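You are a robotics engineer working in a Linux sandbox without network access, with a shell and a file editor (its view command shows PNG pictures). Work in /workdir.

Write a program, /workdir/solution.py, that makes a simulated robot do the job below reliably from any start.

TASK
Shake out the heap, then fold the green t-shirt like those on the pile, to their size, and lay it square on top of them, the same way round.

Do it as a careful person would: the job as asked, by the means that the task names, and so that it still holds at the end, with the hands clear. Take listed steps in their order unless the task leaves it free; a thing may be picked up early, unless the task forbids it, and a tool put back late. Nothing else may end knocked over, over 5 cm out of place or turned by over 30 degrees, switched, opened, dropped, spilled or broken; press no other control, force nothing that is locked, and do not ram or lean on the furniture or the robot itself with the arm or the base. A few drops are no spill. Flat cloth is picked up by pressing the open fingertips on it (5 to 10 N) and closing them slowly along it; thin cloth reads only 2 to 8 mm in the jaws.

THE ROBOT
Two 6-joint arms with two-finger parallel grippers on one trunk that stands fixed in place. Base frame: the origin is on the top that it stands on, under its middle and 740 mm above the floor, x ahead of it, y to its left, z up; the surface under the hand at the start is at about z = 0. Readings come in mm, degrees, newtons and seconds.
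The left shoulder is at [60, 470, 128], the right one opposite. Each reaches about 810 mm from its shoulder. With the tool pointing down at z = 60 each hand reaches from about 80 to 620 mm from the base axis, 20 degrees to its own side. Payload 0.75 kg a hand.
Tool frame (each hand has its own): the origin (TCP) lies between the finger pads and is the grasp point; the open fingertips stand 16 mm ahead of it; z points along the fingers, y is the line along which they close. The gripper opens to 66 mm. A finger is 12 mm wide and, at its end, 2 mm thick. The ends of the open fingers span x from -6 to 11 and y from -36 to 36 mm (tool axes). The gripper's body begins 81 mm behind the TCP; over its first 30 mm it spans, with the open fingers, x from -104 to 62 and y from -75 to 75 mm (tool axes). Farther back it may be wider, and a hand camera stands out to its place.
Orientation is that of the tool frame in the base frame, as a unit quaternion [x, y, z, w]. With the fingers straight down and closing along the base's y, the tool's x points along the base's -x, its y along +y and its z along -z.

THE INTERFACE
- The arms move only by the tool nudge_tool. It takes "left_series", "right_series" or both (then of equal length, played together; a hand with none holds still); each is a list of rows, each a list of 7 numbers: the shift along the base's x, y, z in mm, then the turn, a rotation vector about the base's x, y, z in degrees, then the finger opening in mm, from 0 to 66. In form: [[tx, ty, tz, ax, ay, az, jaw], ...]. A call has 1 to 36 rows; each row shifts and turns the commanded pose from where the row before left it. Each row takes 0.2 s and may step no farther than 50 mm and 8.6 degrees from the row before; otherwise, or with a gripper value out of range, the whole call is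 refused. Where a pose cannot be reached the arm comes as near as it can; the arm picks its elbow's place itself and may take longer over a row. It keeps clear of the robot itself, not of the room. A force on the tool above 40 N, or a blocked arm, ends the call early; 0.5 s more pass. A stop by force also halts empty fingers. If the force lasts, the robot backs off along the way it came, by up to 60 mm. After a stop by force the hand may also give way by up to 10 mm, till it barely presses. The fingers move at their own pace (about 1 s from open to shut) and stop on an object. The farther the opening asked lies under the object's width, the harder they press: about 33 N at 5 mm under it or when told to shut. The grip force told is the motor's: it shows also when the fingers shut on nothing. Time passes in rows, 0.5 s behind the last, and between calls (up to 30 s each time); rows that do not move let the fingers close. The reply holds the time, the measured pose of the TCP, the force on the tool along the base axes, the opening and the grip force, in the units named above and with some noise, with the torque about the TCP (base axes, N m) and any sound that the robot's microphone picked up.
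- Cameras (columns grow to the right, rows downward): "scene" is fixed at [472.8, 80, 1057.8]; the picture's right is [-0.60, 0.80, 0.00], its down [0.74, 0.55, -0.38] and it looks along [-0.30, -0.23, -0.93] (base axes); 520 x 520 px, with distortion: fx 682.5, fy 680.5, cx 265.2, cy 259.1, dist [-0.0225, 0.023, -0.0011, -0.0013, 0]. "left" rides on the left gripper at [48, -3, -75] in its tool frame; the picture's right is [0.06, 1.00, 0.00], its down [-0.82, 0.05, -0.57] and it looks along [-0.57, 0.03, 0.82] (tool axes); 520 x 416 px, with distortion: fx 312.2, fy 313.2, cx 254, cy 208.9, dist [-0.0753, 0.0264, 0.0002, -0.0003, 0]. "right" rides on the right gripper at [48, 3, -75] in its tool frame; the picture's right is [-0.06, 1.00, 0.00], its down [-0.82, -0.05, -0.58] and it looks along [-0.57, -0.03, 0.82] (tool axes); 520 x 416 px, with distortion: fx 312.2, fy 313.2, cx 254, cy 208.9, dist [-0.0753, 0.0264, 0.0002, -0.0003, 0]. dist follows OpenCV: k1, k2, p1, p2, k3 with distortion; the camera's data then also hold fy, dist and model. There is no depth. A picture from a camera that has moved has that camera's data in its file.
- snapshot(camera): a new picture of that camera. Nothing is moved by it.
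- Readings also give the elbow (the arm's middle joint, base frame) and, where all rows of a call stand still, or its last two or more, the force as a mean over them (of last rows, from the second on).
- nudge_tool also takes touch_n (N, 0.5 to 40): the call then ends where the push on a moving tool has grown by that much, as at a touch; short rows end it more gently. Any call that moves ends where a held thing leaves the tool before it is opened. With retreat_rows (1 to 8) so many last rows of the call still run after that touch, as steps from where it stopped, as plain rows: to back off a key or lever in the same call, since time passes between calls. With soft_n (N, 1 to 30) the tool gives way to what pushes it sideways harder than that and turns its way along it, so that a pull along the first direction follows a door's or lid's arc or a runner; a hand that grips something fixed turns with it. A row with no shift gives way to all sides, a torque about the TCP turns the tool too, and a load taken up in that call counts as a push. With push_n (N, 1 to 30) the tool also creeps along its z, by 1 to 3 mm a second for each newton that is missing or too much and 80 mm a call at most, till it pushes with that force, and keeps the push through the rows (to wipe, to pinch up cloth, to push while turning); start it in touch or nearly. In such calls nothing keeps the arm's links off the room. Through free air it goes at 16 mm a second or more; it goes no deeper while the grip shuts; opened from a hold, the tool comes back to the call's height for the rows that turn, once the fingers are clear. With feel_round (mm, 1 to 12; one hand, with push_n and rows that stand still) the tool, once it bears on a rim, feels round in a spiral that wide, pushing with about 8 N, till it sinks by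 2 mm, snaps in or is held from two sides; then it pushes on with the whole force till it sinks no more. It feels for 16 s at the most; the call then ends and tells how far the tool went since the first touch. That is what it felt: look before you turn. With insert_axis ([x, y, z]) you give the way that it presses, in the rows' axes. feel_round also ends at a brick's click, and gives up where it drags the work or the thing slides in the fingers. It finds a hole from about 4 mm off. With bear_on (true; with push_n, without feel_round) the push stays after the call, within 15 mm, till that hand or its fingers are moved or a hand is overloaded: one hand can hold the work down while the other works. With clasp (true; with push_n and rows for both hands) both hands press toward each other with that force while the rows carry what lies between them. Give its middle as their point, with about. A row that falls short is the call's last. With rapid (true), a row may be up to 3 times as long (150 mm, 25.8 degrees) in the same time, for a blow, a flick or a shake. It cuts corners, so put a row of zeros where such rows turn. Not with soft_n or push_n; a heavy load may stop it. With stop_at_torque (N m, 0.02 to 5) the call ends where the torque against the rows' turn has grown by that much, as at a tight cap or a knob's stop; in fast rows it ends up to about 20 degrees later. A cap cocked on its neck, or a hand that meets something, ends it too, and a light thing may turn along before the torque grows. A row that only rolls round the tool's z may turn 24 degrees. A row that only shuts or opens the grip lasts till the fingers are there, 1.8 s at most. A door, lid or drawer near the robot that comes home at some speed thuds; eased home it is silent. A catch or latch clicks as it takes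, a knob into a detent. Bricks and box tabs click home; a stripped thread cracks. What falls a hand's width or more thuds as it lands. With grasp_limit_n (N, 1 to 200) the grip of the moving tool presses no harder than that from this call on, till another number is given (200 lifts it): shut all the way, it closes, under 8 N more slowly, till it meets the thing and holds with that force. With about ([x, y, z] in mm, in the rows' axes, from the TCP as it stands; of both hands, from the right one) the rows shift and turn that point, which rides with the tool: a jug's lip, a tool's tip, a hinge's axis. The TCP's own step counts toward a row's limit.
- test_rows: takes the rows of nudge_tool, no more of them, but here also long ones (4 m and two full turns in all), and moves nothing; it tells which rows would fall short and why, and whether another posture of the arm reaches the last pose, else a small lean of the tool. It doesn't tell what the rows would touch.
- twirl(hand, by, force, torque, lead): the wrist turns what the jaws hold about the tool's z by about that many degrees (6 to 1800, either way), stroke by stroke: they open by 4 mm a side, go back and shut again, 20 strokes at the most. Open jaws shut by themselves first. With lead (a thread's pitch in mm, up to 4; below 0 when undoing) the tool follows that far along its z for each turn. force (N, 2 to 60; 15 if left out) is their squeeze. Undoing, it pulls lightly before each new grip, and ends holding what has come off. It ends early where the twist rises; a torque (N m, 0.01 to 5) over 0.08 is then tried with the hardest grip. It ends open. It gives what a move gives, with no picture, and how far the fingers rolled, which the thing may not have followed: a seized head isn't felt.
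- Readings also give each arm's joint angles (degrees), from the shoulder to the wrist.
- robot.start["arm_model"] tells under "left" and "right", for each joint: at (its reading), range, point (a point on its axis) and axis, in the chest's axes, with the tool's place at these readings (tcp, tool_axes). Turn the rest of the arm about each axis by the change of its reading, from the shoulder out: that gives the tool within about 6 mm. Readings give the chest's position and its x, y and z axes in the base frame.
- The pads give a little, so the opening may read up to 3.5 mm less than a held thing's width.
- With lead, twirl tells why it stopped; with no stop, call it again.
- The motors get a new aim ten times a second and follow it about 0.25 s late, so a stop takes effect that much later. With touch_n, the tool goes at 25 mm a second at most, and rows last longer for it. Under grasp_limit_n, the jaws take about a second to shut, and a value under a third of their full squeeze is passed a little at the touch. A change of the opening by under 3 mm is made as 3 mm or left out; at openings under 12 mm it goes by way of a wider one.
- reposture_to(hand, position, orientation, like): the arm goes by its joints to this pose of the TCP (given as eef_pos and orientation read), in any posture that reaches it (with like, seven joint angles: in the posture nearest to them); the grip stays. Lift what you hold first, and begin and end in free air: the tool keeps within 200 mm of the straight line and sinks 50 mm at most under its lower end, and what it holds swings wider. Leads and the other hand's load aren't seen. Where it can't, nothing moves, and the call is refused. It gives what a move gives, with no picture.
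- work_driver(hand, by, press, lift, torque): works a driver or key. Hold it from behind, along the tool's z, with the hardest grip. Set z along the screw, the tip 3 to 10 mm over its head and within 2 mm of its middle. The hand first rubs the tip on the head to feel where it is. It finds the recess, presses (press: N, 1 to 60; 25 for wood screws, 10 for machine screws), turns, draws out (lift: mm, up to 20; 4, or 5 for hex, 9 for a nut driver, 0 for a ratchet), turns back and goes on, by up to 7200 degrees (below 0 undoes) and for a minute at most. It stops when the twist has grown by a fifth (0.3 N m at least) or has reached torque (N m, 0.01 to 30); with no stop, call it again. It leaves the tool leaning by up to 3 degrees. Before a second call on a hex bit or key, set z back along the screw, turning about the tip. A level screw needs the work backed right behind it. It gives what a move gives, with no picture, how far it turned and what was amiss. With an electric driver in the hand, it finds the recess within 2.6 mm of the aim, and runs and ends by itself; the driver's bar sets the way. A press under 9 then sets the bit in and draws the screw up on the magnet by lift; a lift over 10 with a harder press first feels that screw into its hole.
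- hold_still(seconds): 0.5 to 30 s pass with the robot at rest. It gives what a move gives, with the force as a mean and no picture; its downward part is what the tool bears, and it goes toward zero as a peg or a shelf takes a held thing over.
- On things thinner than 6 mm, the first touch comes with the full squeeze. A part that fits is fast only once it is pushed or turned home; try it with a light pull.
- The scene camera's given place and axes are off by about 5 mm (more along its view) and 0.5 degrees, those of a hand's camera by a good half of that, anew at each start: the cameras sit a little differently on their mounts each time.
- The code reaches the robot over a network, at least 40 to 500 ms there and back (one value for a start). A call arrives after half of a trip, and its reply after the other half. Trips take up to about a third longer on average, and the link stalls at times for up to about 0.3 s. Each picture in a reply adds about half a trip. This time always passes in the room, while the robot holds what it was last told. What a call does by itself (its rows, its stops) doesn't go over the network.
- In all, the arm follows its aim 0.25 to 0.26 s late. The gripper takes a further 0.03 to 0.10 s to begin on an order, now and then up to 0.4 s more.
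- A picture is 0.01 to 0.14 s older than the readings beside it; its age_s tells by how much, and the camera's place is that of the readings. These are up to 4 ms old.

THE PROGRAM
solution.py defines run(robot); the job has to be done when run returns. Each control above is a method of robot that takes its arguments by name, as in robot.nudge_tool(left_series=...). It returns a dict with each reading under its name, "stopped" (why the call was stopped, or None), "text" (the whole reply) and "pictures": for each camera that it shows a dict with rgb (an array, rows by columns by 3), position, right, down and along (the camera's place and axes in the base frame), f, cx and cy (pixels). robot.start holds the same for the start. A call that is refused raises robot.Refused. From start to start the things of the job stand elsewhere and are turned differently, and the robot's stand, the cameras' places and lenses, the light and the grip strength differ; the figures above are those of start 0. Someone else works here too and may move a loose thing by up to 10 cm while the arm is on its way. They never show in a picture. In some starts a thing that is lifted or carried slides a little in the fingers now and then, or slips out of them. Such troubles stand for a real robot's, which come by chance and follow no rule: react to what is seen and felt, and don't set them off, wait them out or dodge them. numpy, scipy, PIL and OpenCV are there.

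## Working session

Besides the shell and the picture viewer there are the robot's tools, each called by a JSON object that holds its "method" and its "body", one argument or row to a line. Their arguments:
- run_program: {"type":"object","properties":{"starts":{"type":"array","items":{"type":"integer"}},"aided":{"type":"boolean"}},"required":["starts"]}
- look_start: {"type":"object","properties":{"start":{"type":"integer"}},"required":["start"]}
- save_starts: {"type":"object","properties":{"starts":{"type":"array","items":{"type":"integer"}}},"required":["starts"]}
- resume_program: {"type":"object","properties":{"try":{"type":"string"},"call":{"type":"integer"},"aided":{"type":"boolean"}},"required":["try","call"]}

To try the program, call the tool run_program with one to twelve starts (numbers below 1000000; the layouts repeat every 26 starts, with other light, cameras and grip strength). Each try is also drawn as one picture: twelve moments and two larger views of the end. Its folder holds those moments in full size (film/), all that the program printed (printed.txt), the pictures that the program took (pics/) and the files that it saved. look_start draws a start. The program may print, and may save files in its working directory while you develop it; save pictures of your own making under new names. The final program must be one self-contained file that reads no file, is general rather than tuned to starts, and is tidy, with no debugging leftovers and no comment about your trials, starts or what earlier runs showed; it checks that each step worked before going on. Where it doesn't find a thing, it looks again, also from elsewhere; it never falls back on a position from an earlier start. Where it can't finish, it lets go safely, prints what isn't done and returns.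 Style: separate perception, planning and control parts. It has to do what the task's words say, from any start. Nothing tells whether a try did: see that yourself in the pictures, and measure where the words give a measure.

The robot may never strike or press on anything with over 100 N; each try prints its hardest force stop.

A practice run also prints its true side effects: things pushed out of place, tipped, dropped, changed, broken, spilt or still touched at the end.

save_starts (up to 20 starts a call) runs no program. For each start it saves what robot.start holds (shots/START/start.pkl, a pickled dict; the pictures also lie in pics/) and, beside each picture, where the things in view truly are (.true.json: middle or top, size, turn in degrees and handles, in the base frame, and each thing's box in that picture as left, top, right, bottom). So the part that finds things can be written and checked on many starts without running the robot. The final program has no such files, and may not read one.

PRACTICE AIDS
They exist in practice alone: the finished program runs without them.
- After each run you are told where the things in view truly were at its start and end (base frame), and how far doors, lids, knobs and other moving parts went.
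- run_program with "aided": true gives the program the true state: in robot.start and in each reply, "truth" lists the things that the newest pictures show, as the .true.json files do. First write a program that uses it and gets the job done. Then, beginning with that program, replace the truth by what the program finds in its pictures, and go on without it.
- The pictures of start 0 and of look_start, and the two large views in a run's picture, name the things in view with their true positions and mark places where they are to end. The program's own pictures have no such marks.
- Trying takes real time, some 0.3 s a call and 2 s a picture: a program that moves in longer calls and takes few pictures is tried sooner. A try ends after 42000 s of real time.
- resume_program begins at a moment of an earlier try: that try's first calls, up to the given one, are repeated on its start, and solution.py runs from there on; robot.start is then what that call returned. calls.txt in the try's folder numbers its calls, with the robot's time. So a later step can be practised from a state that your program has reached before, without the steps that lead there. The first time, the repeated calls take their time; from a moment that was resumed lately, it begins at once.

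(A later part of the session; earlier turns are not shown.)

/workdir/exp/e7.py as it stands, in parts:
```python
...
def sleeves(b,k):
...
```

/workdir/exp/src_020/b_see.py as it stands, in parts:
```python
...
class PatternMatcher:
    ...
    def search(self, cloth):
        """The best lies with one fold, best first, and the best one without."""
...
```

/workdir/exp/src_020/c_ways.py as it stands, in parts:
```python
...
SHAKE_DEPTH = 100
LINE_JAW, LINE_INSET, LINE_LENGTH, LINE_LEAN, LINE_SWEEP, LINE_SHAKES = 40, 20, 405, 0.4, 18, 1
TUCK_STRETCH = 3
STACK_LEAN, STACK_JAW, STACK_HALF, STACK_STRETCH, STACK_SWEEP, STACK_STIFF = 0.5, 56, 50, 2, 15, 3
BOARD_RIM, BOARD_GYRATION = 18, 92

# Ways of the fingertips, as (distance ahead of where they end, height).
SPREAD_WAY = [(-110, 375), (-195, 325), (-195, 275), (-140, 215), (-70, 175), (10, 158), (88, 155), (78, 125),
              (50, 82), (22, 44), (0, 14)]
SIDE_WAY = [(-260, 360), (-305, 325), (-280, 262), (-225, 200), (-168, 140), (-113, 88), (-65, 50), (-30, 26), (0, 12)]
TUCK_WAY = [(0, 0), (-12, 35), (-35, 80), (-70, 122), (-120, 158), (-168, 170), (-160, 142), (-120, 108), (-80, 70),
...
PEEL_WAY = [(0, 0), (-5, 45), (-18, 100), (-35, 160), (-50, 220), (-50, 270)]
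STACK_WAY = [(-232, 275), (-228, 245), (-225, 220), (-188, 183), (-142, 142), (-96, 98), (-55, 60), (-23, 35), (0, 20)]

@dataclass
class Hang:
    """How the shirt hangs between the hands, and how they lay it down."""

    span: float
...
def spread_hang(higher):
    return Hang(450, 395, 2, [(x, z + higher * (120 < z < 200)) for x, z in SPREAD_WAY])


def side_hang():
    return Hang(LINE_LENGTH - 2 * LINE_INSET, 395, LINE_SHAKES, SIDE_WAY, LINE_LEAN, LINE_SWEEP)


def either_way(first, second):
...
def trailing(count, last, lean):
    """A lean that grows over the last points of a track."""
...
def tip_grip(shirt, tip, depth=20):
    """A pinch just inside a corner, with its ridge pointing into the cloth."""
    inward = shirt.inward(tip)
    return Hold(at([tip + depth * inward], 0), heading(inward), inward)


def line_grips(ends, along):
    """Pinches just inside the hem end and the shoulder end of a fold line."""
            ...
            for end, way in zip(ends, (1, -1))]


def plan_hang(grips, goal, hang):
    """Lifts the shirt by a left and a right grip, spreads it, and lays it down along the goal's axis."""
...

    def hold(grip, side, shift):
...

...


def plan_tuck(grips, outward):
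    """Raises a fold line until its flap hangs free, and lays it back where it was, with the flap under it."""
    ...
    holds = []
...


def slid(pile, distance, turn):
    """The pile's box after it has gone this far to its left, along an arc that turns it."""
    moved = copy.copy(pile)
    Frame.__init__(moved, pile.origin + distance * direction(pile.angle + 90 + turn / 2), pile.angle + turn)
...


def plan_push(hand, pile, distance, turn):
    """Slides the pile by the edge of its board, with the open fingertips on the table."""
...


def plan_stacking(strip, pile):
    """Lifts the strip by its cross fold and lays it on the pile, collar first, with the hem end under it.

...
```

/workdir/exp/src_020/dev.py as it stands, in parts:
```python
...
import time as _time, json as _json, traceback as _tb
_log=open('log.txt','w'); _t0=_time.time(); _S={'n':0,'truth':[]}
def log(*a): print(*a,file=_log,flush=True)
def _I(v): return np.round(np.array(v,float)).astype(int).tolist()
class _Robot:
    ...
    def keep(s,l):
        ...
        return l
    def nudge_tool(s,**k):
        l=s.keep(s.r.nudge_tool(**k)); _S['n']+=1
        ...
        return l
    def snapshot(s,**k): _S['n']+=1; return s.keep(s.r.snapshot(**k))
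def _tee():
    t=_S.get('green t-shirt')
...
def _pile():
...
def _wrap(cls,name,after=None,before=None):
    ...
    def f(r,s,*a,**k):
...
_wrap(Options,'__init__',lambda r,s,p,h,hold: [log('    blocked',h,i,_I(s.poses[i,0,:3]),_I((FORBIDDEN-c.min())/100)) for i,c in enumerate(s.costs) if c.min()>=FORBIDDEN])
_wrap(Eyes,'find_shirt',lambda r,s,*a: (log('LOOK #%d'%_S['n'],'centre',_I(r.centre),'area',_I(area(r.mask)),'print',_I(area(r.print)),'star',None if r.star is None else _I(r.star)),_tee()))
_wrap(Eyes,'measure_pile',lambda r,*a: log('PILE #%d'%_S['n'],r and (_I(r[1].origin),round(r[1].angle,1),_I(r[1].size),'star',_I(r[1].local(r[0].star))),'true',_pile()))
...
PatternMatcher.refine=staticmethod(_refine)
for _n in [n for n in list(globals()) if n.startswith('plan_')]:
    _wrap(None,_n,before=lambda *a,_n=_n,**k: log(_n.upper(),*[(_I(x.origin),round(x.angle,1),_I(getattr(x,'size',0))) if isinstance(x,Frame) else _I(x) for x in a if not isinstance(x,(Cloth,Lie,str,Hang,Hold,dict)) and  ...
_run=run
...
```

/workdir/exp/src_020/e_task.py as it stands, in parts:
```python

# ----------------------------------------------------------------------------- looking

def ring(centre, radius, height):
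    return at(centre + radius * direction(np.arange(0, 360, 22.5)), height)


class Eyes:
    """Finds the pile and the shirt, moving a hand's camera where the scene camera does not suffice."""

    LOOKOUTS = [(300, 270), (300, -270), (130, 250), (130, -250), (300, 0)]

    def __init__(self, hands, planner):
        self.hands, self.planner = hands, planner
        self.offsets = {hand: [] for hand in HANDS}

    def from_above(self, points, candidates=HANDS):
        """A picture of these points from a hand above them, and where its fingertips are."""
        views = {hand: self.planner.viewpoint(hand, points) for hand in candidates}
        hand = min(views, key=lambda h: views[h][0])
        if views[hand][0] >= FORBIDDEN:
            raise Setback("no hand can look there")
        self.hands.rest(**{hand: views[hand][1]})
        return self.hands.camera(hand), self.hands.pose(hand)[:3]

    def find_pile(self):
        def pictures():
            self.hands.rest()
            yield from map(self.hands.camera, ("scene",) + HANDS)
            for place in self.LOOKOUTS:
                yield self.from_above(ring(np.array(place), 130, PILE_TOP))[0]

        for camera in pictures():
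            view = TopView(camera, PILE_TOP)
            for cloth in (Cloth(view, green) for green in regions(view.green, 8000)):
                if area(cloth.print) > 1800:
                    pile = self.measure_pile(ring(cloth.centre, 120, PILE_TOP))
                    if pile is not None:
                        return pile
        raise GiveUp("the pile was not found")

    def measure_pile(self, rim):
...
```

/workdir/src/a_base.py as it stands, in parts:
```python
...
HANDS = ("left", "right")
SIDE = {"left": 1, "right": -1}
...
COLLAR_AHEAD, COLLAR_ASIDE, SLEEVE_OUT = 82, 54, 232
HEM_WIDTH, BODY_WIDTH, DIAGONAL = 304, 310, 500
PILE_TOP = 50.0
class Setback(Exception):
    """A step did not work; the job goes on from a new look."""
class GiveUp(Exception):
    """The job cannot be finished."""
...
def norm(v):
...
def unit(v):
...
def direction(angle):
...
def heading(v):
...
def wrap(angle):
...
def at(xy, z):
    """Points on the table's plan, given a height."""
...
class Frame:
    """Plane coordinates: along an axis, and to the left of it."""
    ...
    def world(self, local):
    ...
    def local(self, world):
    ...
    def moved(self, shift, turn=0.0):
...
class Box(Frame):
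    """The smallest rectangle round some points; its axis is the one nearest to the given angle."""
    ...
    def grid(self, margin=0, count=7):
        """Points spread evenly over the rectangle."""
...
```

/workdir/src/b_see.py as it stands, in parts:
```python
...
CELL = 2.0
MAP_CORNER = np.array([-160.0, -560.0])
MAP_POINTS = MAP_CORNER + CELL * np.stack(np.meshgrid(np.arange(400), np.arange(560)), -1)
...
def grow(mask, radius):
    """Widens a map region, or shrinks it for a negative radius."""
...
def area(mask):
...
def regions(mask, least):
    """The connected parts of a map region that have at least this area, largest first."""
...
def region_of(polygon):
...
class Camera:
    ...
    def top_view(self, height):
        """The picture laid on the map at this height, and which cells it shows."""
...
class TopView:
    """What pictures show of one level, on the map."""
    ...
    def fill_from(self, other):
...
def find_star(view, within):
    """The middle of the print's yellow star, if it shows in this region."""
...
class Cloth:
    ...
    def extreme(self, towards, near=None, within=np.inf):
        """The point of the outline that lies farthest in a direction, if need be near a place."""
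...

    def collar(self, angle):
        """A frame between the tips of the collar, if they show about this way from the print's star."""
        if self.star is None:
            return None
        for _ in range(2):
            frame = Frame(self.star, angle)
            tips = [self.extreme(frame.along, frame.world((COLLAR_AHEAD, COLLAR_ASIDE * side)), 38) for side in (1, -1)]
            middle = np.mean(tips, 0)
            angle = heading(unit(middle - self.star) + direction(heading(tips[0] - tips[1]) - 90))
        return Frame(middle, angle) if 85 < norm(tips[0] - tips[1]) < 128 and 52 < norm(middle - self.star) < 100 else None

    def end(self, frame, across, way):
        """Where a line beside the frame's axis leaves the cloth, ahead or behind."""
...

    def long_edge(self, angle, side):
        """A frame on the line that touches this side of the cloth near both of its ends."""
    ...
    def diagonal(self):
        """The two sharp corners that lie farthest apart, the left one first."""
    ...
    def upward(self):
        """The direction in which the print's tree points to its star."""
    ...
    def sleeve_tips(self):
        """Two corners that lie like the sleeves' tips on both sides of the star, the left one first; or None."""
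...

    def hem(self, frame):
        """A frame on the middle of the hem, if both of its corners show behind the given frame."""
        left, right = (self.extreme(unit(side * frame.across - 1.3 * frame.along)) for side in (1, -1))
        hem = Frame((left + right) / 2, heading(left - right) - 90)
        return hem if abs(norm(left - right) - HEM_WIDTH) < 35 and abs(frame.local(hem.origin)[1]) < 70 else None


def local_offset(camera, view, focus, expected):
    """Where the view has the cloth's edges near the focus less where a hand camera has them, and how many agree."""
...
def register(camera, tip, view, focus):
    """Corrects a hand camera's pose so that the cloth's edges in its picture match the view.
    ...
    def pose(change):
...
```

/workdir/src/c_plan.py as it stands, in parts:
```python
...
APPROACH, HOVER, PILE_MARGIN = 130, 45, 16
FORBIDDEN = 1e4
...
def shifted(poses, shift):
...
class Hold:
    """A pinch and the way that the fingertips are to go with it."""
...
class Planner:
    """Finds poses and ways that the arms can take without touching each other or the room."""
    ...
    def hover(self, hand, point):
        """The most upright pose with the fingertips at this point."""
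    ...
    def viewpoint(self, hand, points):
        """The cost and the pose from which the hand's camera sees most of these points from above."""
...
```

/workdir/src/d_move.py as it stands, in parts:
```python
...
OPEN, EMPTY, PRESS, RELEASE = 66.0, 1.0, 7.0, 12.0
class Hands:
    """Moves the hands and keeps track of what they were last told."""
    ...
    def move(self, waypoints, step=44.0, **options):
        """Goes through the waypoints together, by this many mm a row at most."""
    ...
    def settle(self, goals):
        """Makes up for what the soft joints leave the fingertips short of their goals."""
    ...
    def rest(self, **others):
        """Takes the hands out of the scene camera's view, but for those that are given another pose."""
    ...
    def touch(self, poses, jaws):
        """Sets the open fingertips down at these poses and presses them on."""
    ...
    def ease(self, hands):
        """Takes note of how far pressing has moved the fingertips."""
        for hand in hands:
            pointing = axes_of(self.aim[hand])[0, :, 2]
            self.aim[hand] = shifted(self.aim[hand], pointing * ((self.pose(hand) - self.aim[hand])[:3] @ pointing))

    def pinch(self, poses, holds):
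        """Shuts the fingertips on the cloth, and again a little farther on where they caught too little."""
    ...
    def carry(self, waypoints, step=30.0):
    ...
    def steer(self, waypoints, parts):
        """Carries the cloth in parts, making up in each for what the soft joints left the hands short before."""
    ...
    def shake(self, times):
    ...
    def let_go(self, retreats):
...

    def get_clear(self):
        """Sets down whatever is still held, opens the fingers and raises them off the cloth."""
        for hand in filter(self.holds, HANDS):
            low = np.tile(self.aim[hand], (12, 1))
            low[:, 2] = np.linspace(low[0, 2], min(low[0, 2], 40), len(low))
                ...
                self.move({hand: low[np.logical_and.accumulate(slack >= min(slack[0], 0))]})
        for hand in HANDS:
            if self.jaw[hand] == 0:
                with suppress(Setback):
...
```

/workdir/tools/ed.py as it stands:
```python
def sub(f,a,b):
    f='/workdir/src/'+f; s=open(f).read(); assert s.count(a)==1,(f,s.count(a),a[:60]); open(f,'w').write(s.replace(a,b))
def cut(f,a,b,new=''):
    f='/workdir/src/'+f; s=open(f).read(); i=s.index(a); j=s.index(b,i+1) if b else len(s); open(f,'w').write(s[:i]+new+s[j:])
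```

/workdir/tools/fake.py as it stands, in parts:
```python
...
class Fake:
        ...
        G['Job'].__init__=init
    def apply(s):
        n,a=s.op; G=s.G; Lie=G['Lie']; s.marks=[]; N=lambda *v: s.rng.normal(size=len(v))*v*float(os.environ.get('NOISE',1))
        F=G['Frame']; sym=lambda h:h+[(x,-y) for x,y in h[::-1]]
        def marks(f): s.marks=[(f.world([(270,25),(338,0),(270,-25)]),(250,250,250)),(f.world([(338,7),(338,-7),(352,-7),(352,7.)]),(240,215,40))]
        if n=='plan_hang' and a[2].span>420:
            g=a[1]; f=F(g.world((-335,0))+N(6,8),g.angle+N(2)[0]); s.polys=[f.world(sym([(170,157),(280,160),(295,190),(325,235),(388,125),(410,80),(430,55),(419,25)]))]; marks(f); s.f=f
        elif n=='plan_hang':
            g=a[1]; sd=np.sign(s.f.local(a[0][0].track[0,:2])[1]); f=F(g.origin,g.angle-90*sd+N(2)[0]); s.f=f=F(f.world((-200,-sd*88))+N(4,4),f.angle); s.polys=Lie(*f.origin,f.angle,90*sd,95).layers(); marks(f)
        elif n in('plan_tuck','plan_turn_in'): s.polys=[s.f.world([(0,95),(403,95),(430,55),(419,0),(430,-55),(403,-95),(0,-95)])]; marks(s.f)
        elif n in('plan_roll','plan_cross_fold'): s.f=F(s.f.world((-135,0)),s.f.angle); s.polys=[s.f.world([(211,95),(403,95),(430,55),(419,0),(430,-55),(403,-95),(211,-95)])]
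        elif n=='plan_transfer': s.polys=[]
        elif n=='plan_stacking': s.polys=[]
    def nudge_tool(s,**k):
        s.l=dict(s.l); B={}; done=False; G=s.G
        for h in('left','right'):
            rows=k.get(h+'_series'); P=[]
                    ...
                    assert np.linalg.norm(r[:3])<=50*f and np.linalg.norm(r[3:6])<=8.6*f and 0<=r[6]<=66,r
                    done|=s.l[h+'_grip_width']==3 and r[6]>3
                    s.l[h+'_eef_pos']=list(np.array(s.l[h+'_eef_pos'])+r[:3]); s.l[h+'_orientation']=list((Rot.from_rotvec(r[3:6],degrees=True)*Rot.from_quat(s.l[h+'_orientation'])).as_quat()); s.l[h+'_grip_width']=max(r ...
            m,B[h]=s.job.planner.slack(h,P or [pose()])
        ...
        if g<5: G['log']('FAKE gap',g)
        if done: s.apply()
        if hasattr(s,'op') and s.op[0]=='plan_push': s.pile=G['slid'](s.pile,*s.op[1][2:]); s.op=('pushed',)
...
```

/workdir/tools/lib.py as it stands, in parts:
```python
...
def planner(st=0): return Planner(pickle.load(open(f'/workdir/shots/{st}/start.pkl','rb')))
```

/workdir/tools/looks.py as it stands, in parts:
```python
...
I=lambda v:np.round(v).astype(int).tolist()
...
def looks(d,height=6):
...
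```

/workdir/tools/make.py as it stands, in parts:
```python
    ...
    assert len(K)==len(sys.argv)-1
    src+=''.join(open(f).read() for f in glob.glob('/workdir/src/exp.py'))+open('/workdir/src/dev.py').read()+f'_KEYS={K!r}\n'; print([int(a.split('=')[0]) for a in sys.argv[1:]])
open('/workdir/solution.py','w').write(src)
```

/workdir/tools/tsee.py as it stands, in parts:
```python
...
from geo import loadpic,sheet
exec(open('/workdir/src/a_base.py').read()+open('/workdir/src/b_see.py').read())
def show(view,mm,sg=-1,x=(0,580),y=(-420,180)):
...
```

```bash
cd /workdir/tools && export OMP_NUM_THREADS=1; python - <<'E'
from ed import *
sub('c_ways.py','= 40, 20, 405, 0.4, 18, 1','= 40, 20, 410, 0.4, 18, 1')
sub('c_ways.py','STACK_LEAN, STACK_JAW, STACK_HALF, STACK_STRETCH, STACK_SWEEP, STACK_STIFF = 0.5, 56, 50, 2, 15, 3',
 'STACK_LEAN, STACK_JAW, STACK_BITE, STACK_STRETCH, STACK_SWEEP, STACK_STIFF = 0.5, 66, 22, 4, 15, 3\nSPREAD_SPAN, TIP_JAW = 442, 38')
cut('c_ways.py','SPREAD_WAY =','SIDE_WAY','''SPREAD_WAY = [(-110, 375), (-195, 325), (-195, 275), (-140, 218), (-70, 182), (10, 167), (95, 164), (80, 128),
              (50, 82), (22, 44), (0, 14)]
''')
sub('c_ways.py','''

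@dataclass
class Hang:''','''DRAG_WAY = [(-1, 500), (-0.9, 430), (-0.7, 320), (-0.48, 200), (-0.26, 90), (-0.11, 35), (0, 15)]


@dataclass
class Hang:''')
sub('c_ways.py','Hang(450, 395','Hang(SPREAD_SPAN, 395')
sub('c_ways.py','''def side_hang():
    return Hang(LINE_LENGTH - 2''','''def line_hang(length):
    return Hang(length - 2''')
sub('c_ways.py','heading(inward), inward)','heading(inward), inward, TIP_JAW)')
cut('c_ways.py','def line_grips','def plan_hang','''def line_grip(end, inward):
    """A pinch through both faces of the shirt, just inside one end of a fold line."""
    return Hold(at([end + LINE_INSET * inward], 0), heading(inward), inward, LINE_JAW, stiffness=2, thinnest=2.3)


''')
sub('c_ways.py','''def plan_tuck(''','''def plan_drag(hand, grip, start, end):
    """Lifts the shirt high by one point and lays it out in a line, so that its farthest corner lies at the start."""
    lay = np.array([at(end + share * (end - start), z) for share, z in DRAG_WAY])
    shares = np.linspace(0, 1, 9)[:-1, None]
    track = np.vstack([grip.track[0] + (lay[0] - grip.track[0]) * shares ** (2, 2, 1), lay])
    return {hand: replace(grip, track=track, stiffness=0.5, sways=[(len(shares), (0, 0, -SHAKE_DEPTH))])}


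def plan_tuck(''')
cut('c_ways.py','    moved = copy.copy(pile)','def plan_push','''    return pile.moved(distance * direction(pile.angle + 90 + turn / 2), turn)


''')
cut('c_ways.py','def plan_stacking',None,'''def cross_fold(strip, pile):
    """A frame on the middle of the strip's cross fold, facing the hem, and how far to either side to pinch.

    The pinches take in the inner edges of the flaps, where those hang in balance with their sleeves.
    """
    box = Box(strip.outline, -90)
    star = box.local(strip.star)
    middle = Frame(box.world((star[0] + COLLAR_AHEAD - pile.size[0] - TOP_SPARE, 0)), box.angle + 90)
    centre = middle.local(MAP_POINTS[strip.print].mean(0))[0] - PRINT_ASIDE
    edges = np.array([middle.local(strip.end(middle, 0, way))[0] for way in (-1, 1)])
    reach = np.clip(2 * abs(edges - centre) + 2 * ROUNDING - BODY_WIDTH / 2 + STACK_BITE, 25, 70)
    pinches = centre + (-1, 1) * (reach + max(0, LEAST_SPAN - reach.sum()) / 2)
    return Frame(middle.world((edges.mean(), 0)), box.angle + 180), edges.mean() - pinches


def plan_stacking(start, pinches, pile):
    """Lifts the strip by its cross fold and lays it on the pile, collar first, with the hem end under it."""
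    end = Frame(pile.world((END_SHORT - pile.size[0] / 2, 0)), pile.angle + 180)
    turn = wrap(end.angle - start.angle)
    rise = np.array([at(start.world((x, 0)), z + 3) for x, z in PEEL_WAY])
    lay = np.array([at(end.world((x, 0)), z + PILE_TOP) for x, z in STACK_WAY])
    swing = np.linspace(at(rise[-1], lay[0, 2]), lay[0], 6)[:-1]
    progress = np.r_[np.zeros(len(rise)), np.linspace(0, 1, 6)[:-1], np.ones(len(lay))]
    stretch = STACK_STRETCH * np.minimum(np.arange(len(progress)), 1)[:, None]
    holds = []
    for aside in pinches:
        outward = np.sign(aside) * direction(start.angle + 90 + turn * progress)
        holds.append(Hold(np.vstack([rise, swing, lay]) + at((abs(aside) + stretch) * outward, 0), start.angle + 90,
                          outward[0], STACK_JAW, turn * progress, trailing(len(progress), 5, -STACK_LEAN * end.along),
                          STACK_STIFF, thinnest=4.4, sweep=at(STACK_SWEEP * end.along, 3), peek=at(25 * outward[0], 0)))
    return either_way(*holds)


def plan_pat(hand, pile, place, inward):
    """Pats the top shirt's edge in to a place on the pile's edge, with the sides of the open fingertips."""
    inward = inward @ pile.axes
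    track = at(pile.world(place) - np.array([[50], [25], [PAT_GAP]]) * inward, PAT_HEIGHT)
    return [{hand: Hold(track, heading(inward), None, OPEN, lean=-0.15 * inward, stiffness=10, sweep=at(-30 * inward, 5))}]

''')
sub('c_ways.py','BOARD_RIM,','TOP_SPARE, PRINT_ASIDE, ROUNDING, LEAST_SPAN, END_SHORT, PAT_GAP, PAT_HEIGHT = 12, 4, 2, 82, 15, 8, 46\nBOARD_RIM,')
open('/workdir/src/e_task.py','w').write('''
# ----------------------------------------------------------------------------- looking

def ring(centre, radius, height):
    return at(centre + np.vstack([share * radius * direction(np.arange(0, 360, 22.5)) for share in (1, 0.6)]), height)


@dataclass
class Sighting:
    """The top of the pile as one hand saw it from above."""

    hand: str
    pose: np.ndarray
    top: Cloth
    box: Box


class Eyes:
    """Finds the pile and the shirt, moving a hand's camera where the scene camera does not suffice."""

    LOOKOUTS = [(300, 270), (300, -270), (130, 250), (130, -250), (300, 0)]

    def __init__(self, hands, planner):
        self.hands, self.planner = hands, planner
        self.offsets = {hand: [] for hand in HANDS}
        self.sighting = None

    def from_above(self, points):
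        """Brings a hand's camera over these points; returns that hand."""
        views = {hand: self.planner.viewpoint(hand, points) for hand in HANDS}
        hand = min(views, key=lambda h: views[h][0])
        if views[hand][0] >= FORBIDDEN:
            raise Setback("no hand can look there")
        self.hands.rest(**{hand: views[hand][1]})
        return hand

    def likely_piles(self):
        """Places where the pile may be: where it was last, then wherever green cloth with a print shows."""
        def pictures():
            self.hands.rest()
            yield from map(self.hands.camera, ("scene",) + HANDS)
            for place in self.LOOKOUTS:
                yield self.hands.camera(self.from_above(ring(np.array(place), 130, PILE_TOP)))

        if self.planner.pile is not None:
            yield at(self.planner.pile.grid(30), PILE_TOP)
        for camera in pictures():
            view = TopView(camera, PILE_TOP)
            for cloth in (Cloth(view, green) for green in regions(view.green, 8000)):
                if area(cloth.print) > 1800:
                    yield ring(cloth.centre, 130, PILE_TOP)

    def sight_pile(self, points):
        """The best of a few looks at the pile from above these points; None if it is not there."""
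        best, fewest = None, 300
        for attempt in range(4):
            hand, middle = self.from_above(points), points.mean(0)[:2]
            view = TopView(self.hands.camera(hand), PILE_TOP - 12)
            found = [Cloth(view, green) for green in regions(view.green, 12000)]
            top = min((c for c in found if area(c.print) > 1800), key=lambda c: norm(c.centre - middle), default=None)
            if top is None:
                break
            points = ring(top.centre, 140, PILE_TOP)
            if top.star is not None:
                box = Box(top.outline, heading(top.upward()))
                faults = len(top.hidden) + 3 * max(0, norm(box.origin - middle) - 35)
                if faults < fewest and area(top.mask) > 0.75 * box.size.prod() and box.size.max() < 300:
                    best, fewest = Sighting(hand, self.hands.aim[hand], top, box), faults
                points = at(box.grid(20 + 10 * attempt), PILE_TOP)
            if fewest < 20:
                break
        return best

    def find_pile(self):
        """The pile's box, placed where the nearer hand finds its print from close above."""
        for sighting in filter(None, map(self.sight_pile, self.likely_piles())):
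            hand, place = HANDS[int(sighting.box.origin[1] < 0)], sighting.top.star
            for _ in range(3):
                self.hands.rest(**{hand: self.planner.hover(hand, at(place, PILE_TOP + 50))})
                view = TopView(self.hands.camera(hand), PILE_TOP)
                star = find_star(view, view.seen & (norm(MAP_POINTS - place) < 90))
                if star is not None and norm(star - place) < 20:
                    self.sighting = sighting
                    return sighting.box.moved(star - sighting.top.star)
                place = sighting.top.centre if star is None else star
        raise GiveUp("the pile was not found")

    def top_of_pile(self):
        """What lies on the pile now, seen from where the bare pile was last seen."""
        hand, box = self.sighting.hand, self.sighting.box
        self.hands.rest(**{hand: self.sighting.pose})
        view = TopView(self.hands.camera(hand), PILE_TOP + 15)
        found = [Cloth(view, green) for green in regions(view.green, 12000)]
        if not found:
            raise Setback("the pile is not where it was seen")
        return min(found, key=lambda cloth: norm(cloth.centre - box.origin))

    def table_view(self, camera, height):
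        """A top view with the pile blanked out."""
        view, corners = TopView(camera, height), self.planner.pile.corners(PILE_MARGIN)
        eye, level = camera.position[:2], camera.position[2]
        shadow = np.vstack([corners, eye + (corners - eye) * (level - height) / (level - PILE_TOP)])
        blank = region_of(cv2.convexHull(shadow.astype(np.float32))[:, 0])
        view.green &= ~blank
        view.seen &= ~blank
        return view

    def find_shirt(self, height):
        """The shirt as it lies on the table; None if it is not there."""
        self.hands.rest()
        view, pile = self.table_view(self.hands.camera("scene"), height), self.planner.pile
        for extra_looks, place in enumerate(self.LOOKOUTS[::-1] + [None]):
            found = regions(view.green, 9000)
            if found:
                shirt = Cloth(view, found[0])
                hidden = shirt.hidden[(abs(pile.local(shirt.hidden)) > pile.size / 2 + 22).any(1)]
                if len(hidden) < 40 or extra_looks >= 3:
                    return shirt
                place = hidden[np.argmin(norm(hidden - hidden.mean(0)))]
            if place is None:
                return None
            with suppress(Setback):
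                hand = self.from_above(ring(np.array(place), 110, height))
                camera = self.hands.camera(hand)
                register(camera, self.hands.pose(hand)[:3], view, place)
                view.fill_from(self.table_view(camera, height))

    def usual_offset(self, hand):
        """Where the scene camera has things, less where this hand has found them so far."""
        return np.median(self.offsets[hand][-3:], axis=0) if self.offsets[hand] else np.zeros(2)

    def offset(self, hand, view, focus):
        """Where the view has the cloth under this hand, less where the hand finds it."""
        offset, agreement = local_offset(self.hands.camera(hand), view, focus, self.usual_offset(hand))
        if agreement > AGREEMENT:
            self.offsets[hand].append(offset)
            return offset
        now = self.table_view(self.hands.camera("scene"), view.height)
        if area(now.green & view.seen & ~grow(view.green, 8)) > 600:
            raise Setback("the cloth is not where it was seen")
        return self.usual_offset(hand)


# ----------------------------------------------------------------------------- the job

AGREEMENT = 0.55
PUSH_JAW, GLIDE = 50, 1
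HEM_SPARE, SHOULDER_SPARE, TUCK_SPARE = 4, 4, 0
ATTEMPTS = 4


def stages(ways, which):
    return {hand: way[which] for hand, way in ways.items()}


class Job:
    def __init__(self, robot):
        self.planner = Planner(robot.start)
        self.hands = Hands(robot, self.planner)
        self.eyes = Eyes(self.hands, self.planner)
        self.lifted = False     # whether the shirt has left the heap that it was found in
        self.pile_home = None   # where the pile belongs, while it is slid aside

    @property
    def pile_side(self):
        return int(np.sign(self.planner.pile.origin[1]))

    @property
    def pile_hand(self):
        return HANDS[self.pile_side < 0]

    def room(self, x):
        """How far the table is free toward the pile's side, at this distance ahead."""
        points = self.planner.pile.grid(count=25)
        return np.min(self.pile_side * points[:, 1] + np.maximum(abs(points[:, 0] - x) - 70, 0))

    def cheapest(self, alternatives):
        lowest, best = FORBIDDEN, None
        for holds in alternatives:
            if sum(hold.price for hold in holds.values()) < lowest:
                cost, ways = self.planner.carry(holds)
                if cost < lowest:
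                    lowest, best = cost, (ways, holds)
        if best is None:
            raise Setback("the shirt lies out of reach")
        return best

    def take(self, view, alternatives, anchored=False):
        """Pinches the cloth by the cheapest of some holds; returns the hands' poses from there on.

        The ways follow the cloth as the hands find it; anchored ones keep their planned ends.
        """
        ways, holds = self.cheapest(alternatives)
        self.hands.rest(**stages(ways, 0))
        self.hands.move({hand: shifted(way[1], -self.eyes.usual_offset(hand)) for hand, way in ways.items()})
        for hand, way in ways.items() if view else ():
            share = np.clip(np.linspace(1.5, -1.5, len(way)), 0, 1)[:, None] if anchored else 1
            way[:, :2] -= share * self.eyes.offset(hand, view, way[1, :2])
        self.hands.pinch(stages(ways, 2), holds)
        self.lifted = True
        for hand, way in ways.items():
            way[:, 2] += 0.8 * np.clip(self.hands.pose(hand)[2] - way[2, 2] - 1, -10, 10)
        return stages(ways, slice(3, None))

    def put(self, ways, steered=()):
        """Carries the cloth to the end of the ways and lets go; the last poses may be steered in parts of given lengths."""
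        marks = -2 - sum(steered) + np.cumsum([0, *steered])
        self.hands.carry(stages(ways, slice(marks[0])))
        self.hands.steer(ways, [slice(min(first, last - 1), last) for first, last in zip(marks, marks[1:])])
        self.hands.let_go({hand: way[-2:] + self.hands.aim[hand] - way[-3] for hand, way in ways.items()})

    def shake_and_put(self, ways, count, shakes):
        """Carries the cloth up, shakes it, and lays it down along so many last points of its track."""
        self.hands.carry(stages(ways, slice(-count - 2)), step=44)
        self.hands.shake(shakes)
        self.put(stages(ways, slice(-count - 2, None)))

    def hang(self, shirt, grips, goal, hang):
        self.shake_and_put(self.take(shirt.view, plan_hang(grips, goal, hang), anchored=True), len(hang.way), hang.shakes)

    # Shaking out

    def lanes(self, hand, grip):
        """Ways for one hand to lay the shirt out across the table, away from the pile."""
        x, side = 260, self.pile_side
        return [plan_drag(hand, replace(grip, price=grip.price + (540 - start - end) / 2),
                          np.array([x, side * start]), np.array([x, -side * end]))
                for end in (410, 220, 150) for start in (min(130, self.room(x) - 50), 40)]

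    def drag_out(self, view, grips):
        alternatives = [lane for grip in grips for hand in HANDS for lane in self.lanes(hand, grip)]
        alternatives.sort(key=lambda holds: sum(hold.price for hold in holds.values()))
        self.shake_and_put(self.take(view, alternatives, anchored=True), len(DRAG_WAY) - 1, 2)

    def drag_by_corner(self, shirt):
        """Lays the shirt out by a corner that sticks out, best one on the pile's side, where the last drag began."""
        def merit(tip):
            return norm(tip[0] - shirt.centre) + 60 * tip[1] + 0.3 * self.pile_side * tip[0][1]

        tips = sorted(shirt.tips() + [(point, 0) for point in shirt.diagonal()], key=merit, reverse=True)
        self.drag_out(shirt.view, [replace(tip_grip(shirt, tip[0]), price=merit(tips[0]) - merit(tip)) for tip in tips[:6]])

    def hang_by_diagonal(self, shirt):
        """Lays the shirt out from its two farthest corners, so that what lay underneath comes to lie on top."""
        left, right = shirt.diagonal()
        bulk_ahead = Frame(right, heading(left - right)).local(shirt.centre)[1] < -60
        y = self.pile_side * min(0, self.room(400) - 275)
        goal = Frame((430, y), 0) if bulk_ahead else Frame((140, y), 180)
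        self.hang(shirt, [tip_grip(shirt, tip) for tip in (left, right)], goal, line_hang(min(norm(left - right), DIAGONAL)))

    def hang_by_sleeves(self, shirt, tips, collar_ahead, higher):
        x = 275 if collar_ahead else 225
        goal = Frame((x, self.pile_side * np.clip(self.room(x) - 262, -120, -60)), 0 if collar_ahead else 180)
        self.hang(shirt, [tip_grip(shirt, tip) for tip in tips], goal, spread_hang(higher))

    def take_off_pile(self):
        box, bare = self.eyes.sighting.box, self.eyes.sighting.top.view
        top = self.eyes.top_of_pile()
        added = top.mask & top.view.green & bare.seen & ~grow(bare.green, 4)
        if area(added) < 1500:
            raise GiveUp("the shirt was not found")
        pile = self.planner.pile
        place = pile.world(np.clip(box.local(MAP_POINTS[added].mean(0)), -60, 60))
        self.drag_out(None, [Hold(at([place], PILE_TOP + 5), pile.angle, unit(pile.origin - place))])

    def spread(self):
        """Shakes the shirt out until it lies face up; returns it with frames on its hem and its collar."""
        done = []
        for _ in range(14):
            shirt = self.eyes.find_shirt(4)
            try:
                if shirt is None:
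                    done = []
                    self.take_off_pile()
                elif not self.lifted and len(done) < 3:
                    done.append("heap")
                    self.hang_by_sleeves(shirt, shirt.diagonal(), self.planner.pile.along[0] > 0, 0)
                elif (sleeves := shirt.sleeve_tips()) and (ends := shirt.ends()):
                    return shirt, *ends
                elif sleeves and done.count("sleeves") < 3:
                    done.append("sleeves")
                    collar_ahead = wrap(heading(sleeves[0] - sleeves[1]) - heading(shirt.upward())) > 0
                    self.hang_by_sleeves(shirt, sleeves, collar_ahead, 10 * (done.count("sleeves") - ("heap" not in done)))
                elif (norm(np.subtract(*shirt.diagonal())) > DIAGONAL - 45 or done == ["drag"] * 2) and done.count("diagonal") < 2:
                    done.append("diagonal")
                    self.hang_by_diagonal(shirt)
                else:
                    done = ["drag"] * (1 + (done == ["drag"]))
                    self.drag_by_corner(shirt)
            except Setback:
                self.recover()
        raise GiveUp("the shirt could not be spread out")

    def recover(self):
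        """Lays out on the table whatever a hand still holds, and gets the hands clear."""
        holding = sorted(filter(self.hands.holds, HANDS), key=lambda hand: hand == self.pile_hand)
        if holding and self.hands.aim[holding[0]][2] > PILE_TOP:
            hand = holding[0]
            with suppress(Setback):
                self.hands.get_clear([other for other in HANDS if other != hand])
                ways = self.cheapest(self.lanes(hand, Hold(at([(260, 100 * SIDE[hand])], 150), 0, None)))[0]
                self.hands.rest(**stages(ways, -len(DRAG_WAY) - 2))
                self.shake_and_put(stages(ways, slice(-len(DRAG_WAY) - 2, None)), len(DRAG_WAY) - 1, 2)
        self.hands.get_clear()

    # Folding

    def fold_first_side(self, shirt, hem, collar):
        """Folds one side under, and lays the shirt across the table with its collar to the right."""
        pile = self.planner.pile
        half = pile.size[1] / 2
        grips = [line_grip(shirt.end(hem, -half - HEM_SPARE, -1), hem.along),
                 line_grip(shirt.end(collar, -half - SHOULDER_SPARE, 1), -collar.along)]
        room = np.clip((self.pile_side * pile.corners()[:, 1]).min() - 50, 90, 115)
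        goal = Frame((255 - 20 * self.pile_side - half, self.pile_side * (room - 215) + 12), 180)
        self.hang(shirt, grips, goal, line_hang(LINE_LENGTH))

    def folded_so_far(self, height, least, most, fill):
        """The shirt, if it lies straight across the table, face up and with a width between these."""
        shirt = self.eyes.find_shirt(height)
        if shirt is not None and shirt.star is not None and area(shirt.print) > 1800 and shirt.upward()[1] < -0.8:
            edge = shirt.long_edge(-90, -1)
            length, width = np.ptp(edge.local(shirt.outline), axis=0)
            if 385 < length < 465 and least < width < most and area(shirt.mask) > fill * length * width:
                return shirt, edge
        raise Setback("a side did not fold straight")

    def fold_second_side(self):
        shirt, edge = self.folded_so_far(6, 270, 365, 0.68)
        half = self.planner.pile.size[1] / 2
        corner = edge.local(shirt.extreme(unit(edge.across - 1.3 * edge.along)))[1]
        collar = shirt.collar(edge.angle)
        centres = corner - HEM_WIDTH / 2, edge.local(collar.origin)[1] if collar else edge.local(shirt.star)[1] - 8
        grips = [line_grip(shirt.end(edge, 0.7 * centre + 0.3 * (half + spare) + half + spare + TUCK_SPARE, way), -way * edge.along)
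                 for centre, spare, way in zip(centres, (HEM_SPARE, SHOULDER_SPARE), (-1, 1))]
        self.put(self.take(shirt.view, plan_tuck(grips, edge.across)), steered=(2,))

    # Stacking

    def touching_pile(self, plan):
        """The pile hand's poses for a plan that is meant to touch the pile; the hand goes to hover over its start."""
        pile, self.planner.pile = self.planner.pile, None
        try:
            way = self.cheapest(plan)[0][self.pile_hand]
        finally:
            self.planner.pile = pile
        self.hands.rest(**{self.pile_hand: way[0]})
        self.hands.move({self.pile_hand: way[1]})
        return way[2:]

    def push_pile(self, distance, turn):
        hand, pile = self.pile_hand, self.planner.pile
        way = self.touching_pile(plan_push(hand, pile, distance, turn))
        self.hands.touch({hand: way[0]}, {hand: PUSH_JAW})
        self.pile_home = self.pile_home or pile
        self.hands.move({hand: way[:-2] + self.hands.aim[hand] - way[0]}, step=7, push_n=GLIDE)
        self.planner.pile = slid(pile, distance, turn)
        self.hands.ease([hand])
        self.hands.move({hand: np.vstack([way[-2:], shifted(way[-1], (0, 0, 50))])})

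    def push_needed(self, fold):
        """How the pile has to slide and turn for the hand from the other side to reach over it."""
        pile = self.planner.pile
        way = -self.pile_side * np.sign(pile.across[1])
        most = np.clip(way * wrap(pile.angle - 180 * (pile.along[0] < 0)) + 14, 0, 28)
        try:
            for distance in [0, *range(30, 166, 15)]:
                turn = -way * min(0.3 * distance, most)
                self.planner.pile = slid(pile, way * max(distance - 22, 0), turn)
                with suppress(Setback):
                    self.cheapest(plan_stacking(*fold, self.planner.pile))
                    return way * distance, turn
        finally:
            self.planner.pile = pile
        raise Setback("the pile is out of reach")

    def stack(self):
        for _ in range(4):
            self.planner.pile = pile = self.eyes.find_pile()
            strip = self.folded_so_far(10, pile.size[1] - 25, pile.size[1] + 40, 0.82)[0]
            fold = cross_fold(strip, pile)
            distance, turn = self.push_needed(fold)
            if not distance:
                return self.put(self.take(strip.view, plan_stacking(*fold, pile), anchored=True), steered=(1, 0, 3, 3, 1))
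            self.push_pile(distance, turn)
        raise GiveUp("the pile could not be brought within reach")

    def pat(self, place, inward):
        way = self.touching_pile(plan_pat(self.pile_hand, self.planner.pile, place, inward))
        self.hands.move({self.pile_hand: way[:-2]}, step=12)
        self.hands.settle({self.pile_hand: way[-3]})
        self.hands.move({self.pile_hand: way[-2:]}, step=20)

    def square_up(self):
        pile = self.planner.pile
        self.eyes.top_of_pile()
        for side in (1, -1):
            with suppress(Setback):
                self.pat((45, side * pile.size[1] / 2), np.array([0, -side]))
            self.eyes.top_of_pile()

    def restore_pile(self):
        if self.pile_home is not None:
            pile = self.planner.pile
            self.push_pile(pile.local(self.pile_home.origin)[1], wrap(self.pile_home.angle - pile.angle))

    def do(self):
        self.hands.get_clear()
        self.planner.pile = self.eyes.find_pile()
        for _ in range(ATTEMPTS):
            try:
                self.fold_first_side(*self.spread())
                self.fold_second_side()
                self.stack()
                return self.square_up()
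            except Setback as setback:
                print("Starting over:", setback)
                self.recover()
        raise GiveUp("the shirt does not lie neatly folded on the pile")


def run(robot):
    job = Job(robot)
    for step in (job.do, job.hands.get_clear, job.restore_pile, job.hands.get_clear, job.hands.rest):
        try:
            step()
        except (GiveUp, Setback, robot.Refused) as reason:
            print("Not done:", reason)
''')
sub('b_see.py','''    def hem(self, frame):
        """A frame on the middle of the hem, if both of its corners show behind the given frame."""
        left, right = (self.extreme(unit(side * frame.across - 1.3 * frame.along)) for side in (1, -1))
        hem = Frame((left + right) / 2, heading(left - right) - 90)
        return hem if abs(norm(left - right) - HEM_WIDTH) < 35 and abs(frame.local(hem.origin)[1]) < 70 else None
''','''    def ends(self):
        """Frames on the middle of the hem and of the collar, if both lie open between the spread sleeves; or None."""
        across = np.subtract(*self.sleeve_tips())
        frame = Frame(self.star, heading(self.upward() - unit(across) * (unit(across) @ self.upward())))
        left, right = (self.extreme(unit(side * frame.across - 1.3 * frame.along)) for side in (1, -1))
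        hem, collar = Frame((left + right) / 2, heading(left - right) - 90), self.collar(frame.angle)
        hem_open = abs(norm(left - right) - HEM_WIDTH) < 35 and abs(frame.local(hem.origin)[1]) < 70
        shoulders = [frame.local(self.end(frame, aside, 1))[0] for aside in (95, -95)]
        return (hem, collar) if collar and hem_open and min(shoulders) > 26 else None
''')
sub('d_move.py','def get_clear(self):','def get_clear(self, hands=HANDS):')
sub('d_move.py','''        for hand in filter(self.holds, HANDS):
            low''','''        for hand in filter(self.holds, hands):
            low''')
sub('d_move.py','''        for hand in HANDS:
            if self.jaw[hand] == 0:''','''        for hand in hands:
            if self.jaw[hand] == 0:''')
# ---------------- dev
cut('dev.py',"_wrap(Eyes,'find_shirt'","for _n in [n for n in list(globals()) if n.startswith('plan_')]",'''_wrap(Eyes,'find_shirt',lambda r,s,*a: (log('LOOK #%d'%_S['n'],_S['pic'],*(('centre',_I(r.centre),'area',_I(area(r.mask)),'print',_I(area(r.print)),'star',None if r.star is None else _I(r.star),'diag',_I(norm(np.subtract(*r.diagonal())))) if r else ('NONE',))),_tee()))
_wrap(Eyes,'sight_pile',lambda r,*a: log('PILE #%d'%_S['n'],r and (_I(r.box.origin),round(r.box.angle,1),_I(r.box.size),'star',_I(r.box.local(r.top.star)),len(r.top.hidden)),'true',_pile(),_S['pic']))
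_wrap(Eyes,'find_pile',lambda r,*a: log('PILE close',_I(r.origin),round(r.angle,1),'true',_pile()))
def _top(r,s):
    b=s.sighting.box; L=b.local(r.outline); _S['k']=_S.get('k',0)+1
    log('TOP #%d'%_S['n'],'pile',_pile()); _tee(); log('     seen',_S['pic'],'over',_I(L.max(0)-b.size/2),_I(-L.min(0)-b.size/2),'fill %.2f'%(area(r.mask)/Box(r.outline,0).size.prod()),'star',None if r.star is None else _I(b.local(r.star)))
    A,B=np.meshgrid(np.arange(160,-160,-1.),np.arange(150,-150,-1.),indexing='ij'); c=copy.copy(_S['cam']); G=globals(); keep=G['MAP_POINTS']; G['MAP_POINTS']=b.world(np.dstack([A,B]))
    im=c.top_view(r.view.height)[0][...,::-1].copy(); G['MAP_POINTS']=keep
    cv2.polylines(im,[np.round((160,150)-b.local(s.sighting.top.outline))[:,::-1].astype(np.int32)],True,(0,0,255),1); cv2.imwrite('top_%d.png'%_S['k'],im)
_wrap(Eyes,'top_of_pile',_top)
_wrap(Hands,'camera',lambda r,*a:_S.update(cam=r))
_wrap(None,'cross_fold',lambda r,s,p: log('CROSS',_I(r[0].origin),round(r[0].angle,1),_I(r[1]),'box',_I(Box(s.outline,-90).size),'star',_I(r[0].local(s.star))))
for _n in('drag_by_corner','hang_by_diagonal','hang_by_sleeves','take_off_pile','recover','fold_first_side','fold_second_side','stack','push_pile','pat'):
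    _wrap(Job,_n,before=lambda *a,_n=_n,**k: log('STEP',_n))
_wrap(Job,'folded_so_far')
''')
sub('dev.py',"if n.startswith('plan_')]:","if n.startswith('plan_') and n!='plan_drag']:")
sub('dev.py','(Cloth,Lie,str,','(Cloth,str,')
sub('dev.py',"    def snapshot(s,**k): _S['n']+=1; return s.keep(s.r.snapshot(**k))","""    def snapshot(s,**k):
        _S['n']+=1; l=s.keep(s.r.snapshot(**k)); m=re.search(r'(\\d+_(scene|left|right))',l.get('text','')); _S['pic']=m[1] if m else '?'; return l""")
sub('dev.py',"_S={'n':0,","_S={'n':0,'pic':'?',")
E
grep -n "snapshot" -A3 ../runs/020_start20/calls.txt | head -5; ls ../runs/020_start20/pics | head -20; cat ../runs/020_start20/pics/095_scene.json
```

```text
2:2 3.1 s snapshot
3-3 7.9 s nudge_tool
4:4 8.0 s snapshot
5-5 9.8 s nudge_tool
6:6 9.9 s snapshot
000_left.json
000_left.png
000_right.json
000_right.png
000_scene.json
000_scene.png
002_scene.json
002_scene.png
004_left.json
004_left.png
007_left.json
007_left.png
009_left.json
009_left.png
012_scene.json
012_scene.png
016_left.json
016_left.png
017_right.json
017_right.png
{"position": [123.4, -211.5, 935.6], "right": [0.4355, -0.9002, 0.0], "down": [-0.8911, -0.4311, -0.1415], "along": [0.1274, 0.0616, -0.9899], "f": 508.6, "cx": 265.2, "cy": 259.1, "fy": 507.1, "dist": [-0.0225, 0.023, -0.0011, -0.0013, 0], "model": "radial", "age_s": 0.022}
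```

```bash
cd /workdir/tools && export OMP_NUM_THREADS=1; python - <<'E'
from ed import *
sub('dev.py',"""        _S['n']+=1; l=s.keep(s.r.snapshot(**k)); m=re.search(r'(\\d+_(scene|left|right))',l.get('text','')); _S['pic']=m[1] if m else '?'; return l""","""        _S['n']+=1; return s.keep(s.r.snapshot(**k))""")
s=open('/workdir/src/dev.py').read().replace(",_S['pic']","").replace("'pic':'?',",""); open('/workdir/src/dev.py','w').write(s)
sub('dev.py',"_wrap(Job,'folded_so_far')\n","""_wrap(Job,'folded_so_far')
def _save(r,*a):
    if r:
        import pickle,gzip; _S['look']='look_%03d'%_S['n']; _S['im']=im=r.view.rgb[...,::-1].copy(); im[~r.view.seen]//=2; cv2.imwrite(_S['look']+'.png',im)
        cv2.imwrite(_S['look']+'m.png',(r.view.green*100+r.view.seen*50).astype(np.uint8))
_wrap(Eyes,'find_shirt',_save)
def _mark(s,poses,holds):
    for h,o in holds.items(): cv2.circle(_S['im'],_I((o.track[0,:2]-MAP_CORNER)/CELL),3,(0,0,255) if h=='right' else (255,0,0),-1)
    cv2.imwrite(_S['look']+'g.png',_S['im'])
_wrap(Hands,'pinch',before=_mark)
""")
s=open('fake.py').read()
a=s.index("    def apply(s):"); b=s.index("    def nudge_tool")
s=s[:a]+'''    def apply(s):
        n,a=s.op; G=s.G; s.marks=[]; N=lambda *v: s.rng.normal(size=len(v))*v*float(os.environ.get('NOISE',1))
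        F=G['Frame']; sym=lambda h:h+[(x,-y) for x,y in h[::-1]]
        def marks(f): s.marks=[(f.world([(255,32),(338,0),(255,-32)]),(250,250,250)),(f.world([(338,7),(338,-7),(352,-7),(352,7.)]),(240,215,40))]
        if n=='plan_hang' and a[2].shakes==2:
            g=a[1]; f=F(g.world((-335,0))+N(6,8),g.angle+N(2)[0]); s.polys=[f.world(sym([(170,153),(280,160),(295,190),(325,235),(388,125),(410,80),(430,55),(419,25)]))]; marks(f); s.f=f
        elif n=='plan_hang' and a[0][0].thinnest:
            g=a[1]; f=F(g.origin,-90+N(2)[0]); s.f=f=F(f.world((-200,92))+N(4,4),f.angle); s.polys=[f.world([(0,153),(260,160),(257,188),(317,235),(388,125),(410,80),(430,55),(419,0),(430,-55),(403,-93),(0,-93)])]; marks(f)
        elif n=='plan_hang':
            g=a[1]; T=lambda P:g.world([(-y,x-252) for x,y in P]); s.polys=[T([(0,0),(161,204),(138,219),(138,296),(269,282),(350,270),(435,201),(463,124),(504,0)])]; s.sides+=1
            if s.sides%2==0: q=T([(339,170),(339-63,170-78)]); u=G['unit'](q[0]-q[1]); marks(F(q[0]-345*u,G['heading'](u)))
        elif n=='plan_drag': p=s.job.hands.aim[s.last][:2]; d=s.job.pile_side; s.polys=[p+np.array([(0,-15*d),(60,200*d),(50,330*d),(0,470*d),(-50,300*d)])]
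        elif n=='plan_tuck': s.polys=[s.f.world([(0,93),(403,93),(430,55),(419,0),(430,-55),(403,-93),(0,-93)])]; marks(s.f)
        elif n=='plan_stacking': s.polys=[]
'''+s[b:]
s=s.replace("done|=s.l[h+'_grip_width']==3 and r[6]>3","if s.l[h+'_grip_width']==5 and r[6]>5: done=True; s.last=h").replace("=max(r[6],3);","=0 if s.l[h+'_grip_width']==0 and r[6]==0 else max(r[6],5);")
s=s.replace("        if done: s.apply()","        if k.get('rapid'):\n            s.shakes+=1\n            if s.shakes==int(os.environ.get('SLIP',0)): s.l[os.environ.get('HAND','left')+'_grip_width']=0\n        if done: s.apply()")
open('fake.py','w').write(s)
E
cat > tper.py <<'E'
from looks import *
for run in sys.argv[1:]:
  for d in tries(run):
    try: pile,L=looks(d,6)
    except Exception: continue
    o=[]
    for k,c in L:
        s=c.sleeve_tips(); t=''
        if s: e=c.ends(); t='S%d'%norm(s[0]-s[1])+(' E %d,%d'%(wrap(e[0].angle+90)%180-90,wrap(e[1].angle+90)%180-90) if e else ' -')+' up%d'%heading(c.upward())
        elif c.star is not None and c.upward()[1]<-.8:
            e=c.long_edge(-90,-1); l,w=np.ptp(e.local(c.outline),axis=0); t='%dx%d %.2f'%(l,w,area(c.mask)/l/w)
            if w<240 and c.print.any(): f,p=cross_fold(c,pile); t+=' X%s'%I(p)
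            elif c.print.any(): col=c.collar(e.angle); t+=' c%d,%s'%(e.local(c.extreme(unit(e.across-1.3*e.along)))[1]-152,col and I(e.local(col.origin)[1]))
        elif c.star is not None: t='star'
        if t: o.append(k+':'+t)
    print(d[-11:],' | '.join(o))
E
python tper.py 019 020
```

```text
/019_start2 035:S474 E 1,-6 up176 | 055:star | 073:star | 092:star
/019_start4 035:S484 E 1,-10 up175
/019_start5 036:S474 E 0,-3 up179 | 058:star | 074:star | 094:star
/019_start7 036:S434 E -2,-12 up-16
/019_start9 034:S474 E 0,-6 up176 | 055:star | 071:star
019_start11 038:S486 E 0,-11 up177
019_start12 034:S476 E 2,-3 up176 | 055:star | 074:star
019_start15 037:S464 - up0 | 056:370x338 0.73 c65,None | 073:378x221 0.87 X[71, -63] | 091:290x168 0.81 X[25, -70]
019_start17 034:S468 E 2,-5 up-178
019_start20 036:S472 - up179
019_start22 039:S470 E -3,-12 up170
019_start23 044:S478 E 0,-6 up179 | 065:star | 081:star | 100:star
/020_start2 036:S480 E 2,-5 up176 | 058:429x325 0.78 c101,73 | 078:422x261 0.62 c47,None
/020_start5 036:S476 E 2,-3 up179 | 058:432x331 0.76 c91,90 | 076:436x196 0.92 X[59, -55]
/020_start7 
/020_start9 034:S472 E 0,-3 up175 | 055:437x325 0.75 c99,65 | 073:440x186 0.91 X[36, -52]
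020_start12 034:S480 E 0,-3 up175 | 055:424x318 0.77 c88,65 | 072:431x186 0.93 X[38, -57]
020_start15 036:S466 - up0 | 058:S480 E 0,-3 up-3 | 076:432x331 0.73 c77,83 | 094:440x195 0.91 X[39, -58]
020_start17 034:S476 E 0,-2 up178 | 054:428x328 0.77 c89,81 | 071:433x189 0.92 X[46, -45]
020_start20 036:S472 E 1,-5 up174 | 056:402x336 0.76 c98,92 | 074:405x194 0.91 X[57, -54]
020_start22 039:S474 E -3,-10 up171 | 060:431x323 0.79 c105,81 | 079:437x195 0.90 X[50, -44]
020_start23 038:S476 E 0,-1 up176 | 060:433x331 0.75 c88,74 | 077:434x190 0.90 X[36, -52]
020_start24 035:S460 E 0,-8 up178 | 055:424x312 0.77 c85,65 | 072:425x177 0.92 X[39, -46]
```

```bash
cd /workdir/tools && export OMP_NUM_THREADS=1; python - <<'E'
from ed import *
cut('b_see.py','    def collar(','    def end(','''    def collar(self, angle):
        """A frame between the tips of the collar, if they show about this way from the print's star."""
        frame = Frame(self.star, angle)
        for _ in range(2):
            left, right = (self.extreme(frame.along, frame.world((COLLAR_AHEAD, side * COLLAR_ASIDE)), 38) for side in (1, -1))
            middle = (left + right) / 2
            frame = Frame(self.star, heading(unit(middle - self.star) + direction(heading(left - right) - 90)))
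        return Frame(middle, angle) if 85 < norm(left - right) < 128 and 52 < norm(middle - self.star) < 100 else None

''')
E
python make.py; (python fake.py 2 7 20 > /tmp/o1 2>&1 &  SLIP=2 python fake.py 5 21 > /tmp/o2 2>&1; wait); cat /tmp/o1 /tmp/o2
```

```text
[]
CRASH AttributeError("'NoneType' object has no attribute 'origin'")
2 t 109 cpu 25 slack -2 gap 31 plan_pat []
CRASH AttributeError("'NoneType' object has no attribute 'origin'")
7 t 106 cpu 21 slack 6 gap 28 plan_pat []
CRASH AttributeError("'NoneType' object has no attribute 'origin'")
20 t 81 cpu 18 slack 5 gap 61 plan_push []
Starting over: the cloth slipped out of the fingers
CRASH AttributeError("'NoneType' object has no attribute 'origin'")
5 t 196 cpu 46 slack -15 gap 33 plan_pat ['SETBACK in carry : the cloth slipped out of the fingers', 'FAKE slack right -15.0 [ 143. -273.  130.   90.   24.   22.]', 'FAKE slack right -10.0 [ 160. -279.  135.   84.   24.   19.]']
Starting over: the cloth slipped out of the fingers
Not done: the shirt could not be spread out
21 t 158 cpu 60 slack -5 gap 43 plan_hang ['SETBACK in carry : the cloth slipped out of the fingers', 'FAKE slack left -5.0 [162. 348.  93. -90. -12.  22.]', 'SETBACK in take : the shirt lies out of reach']
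```

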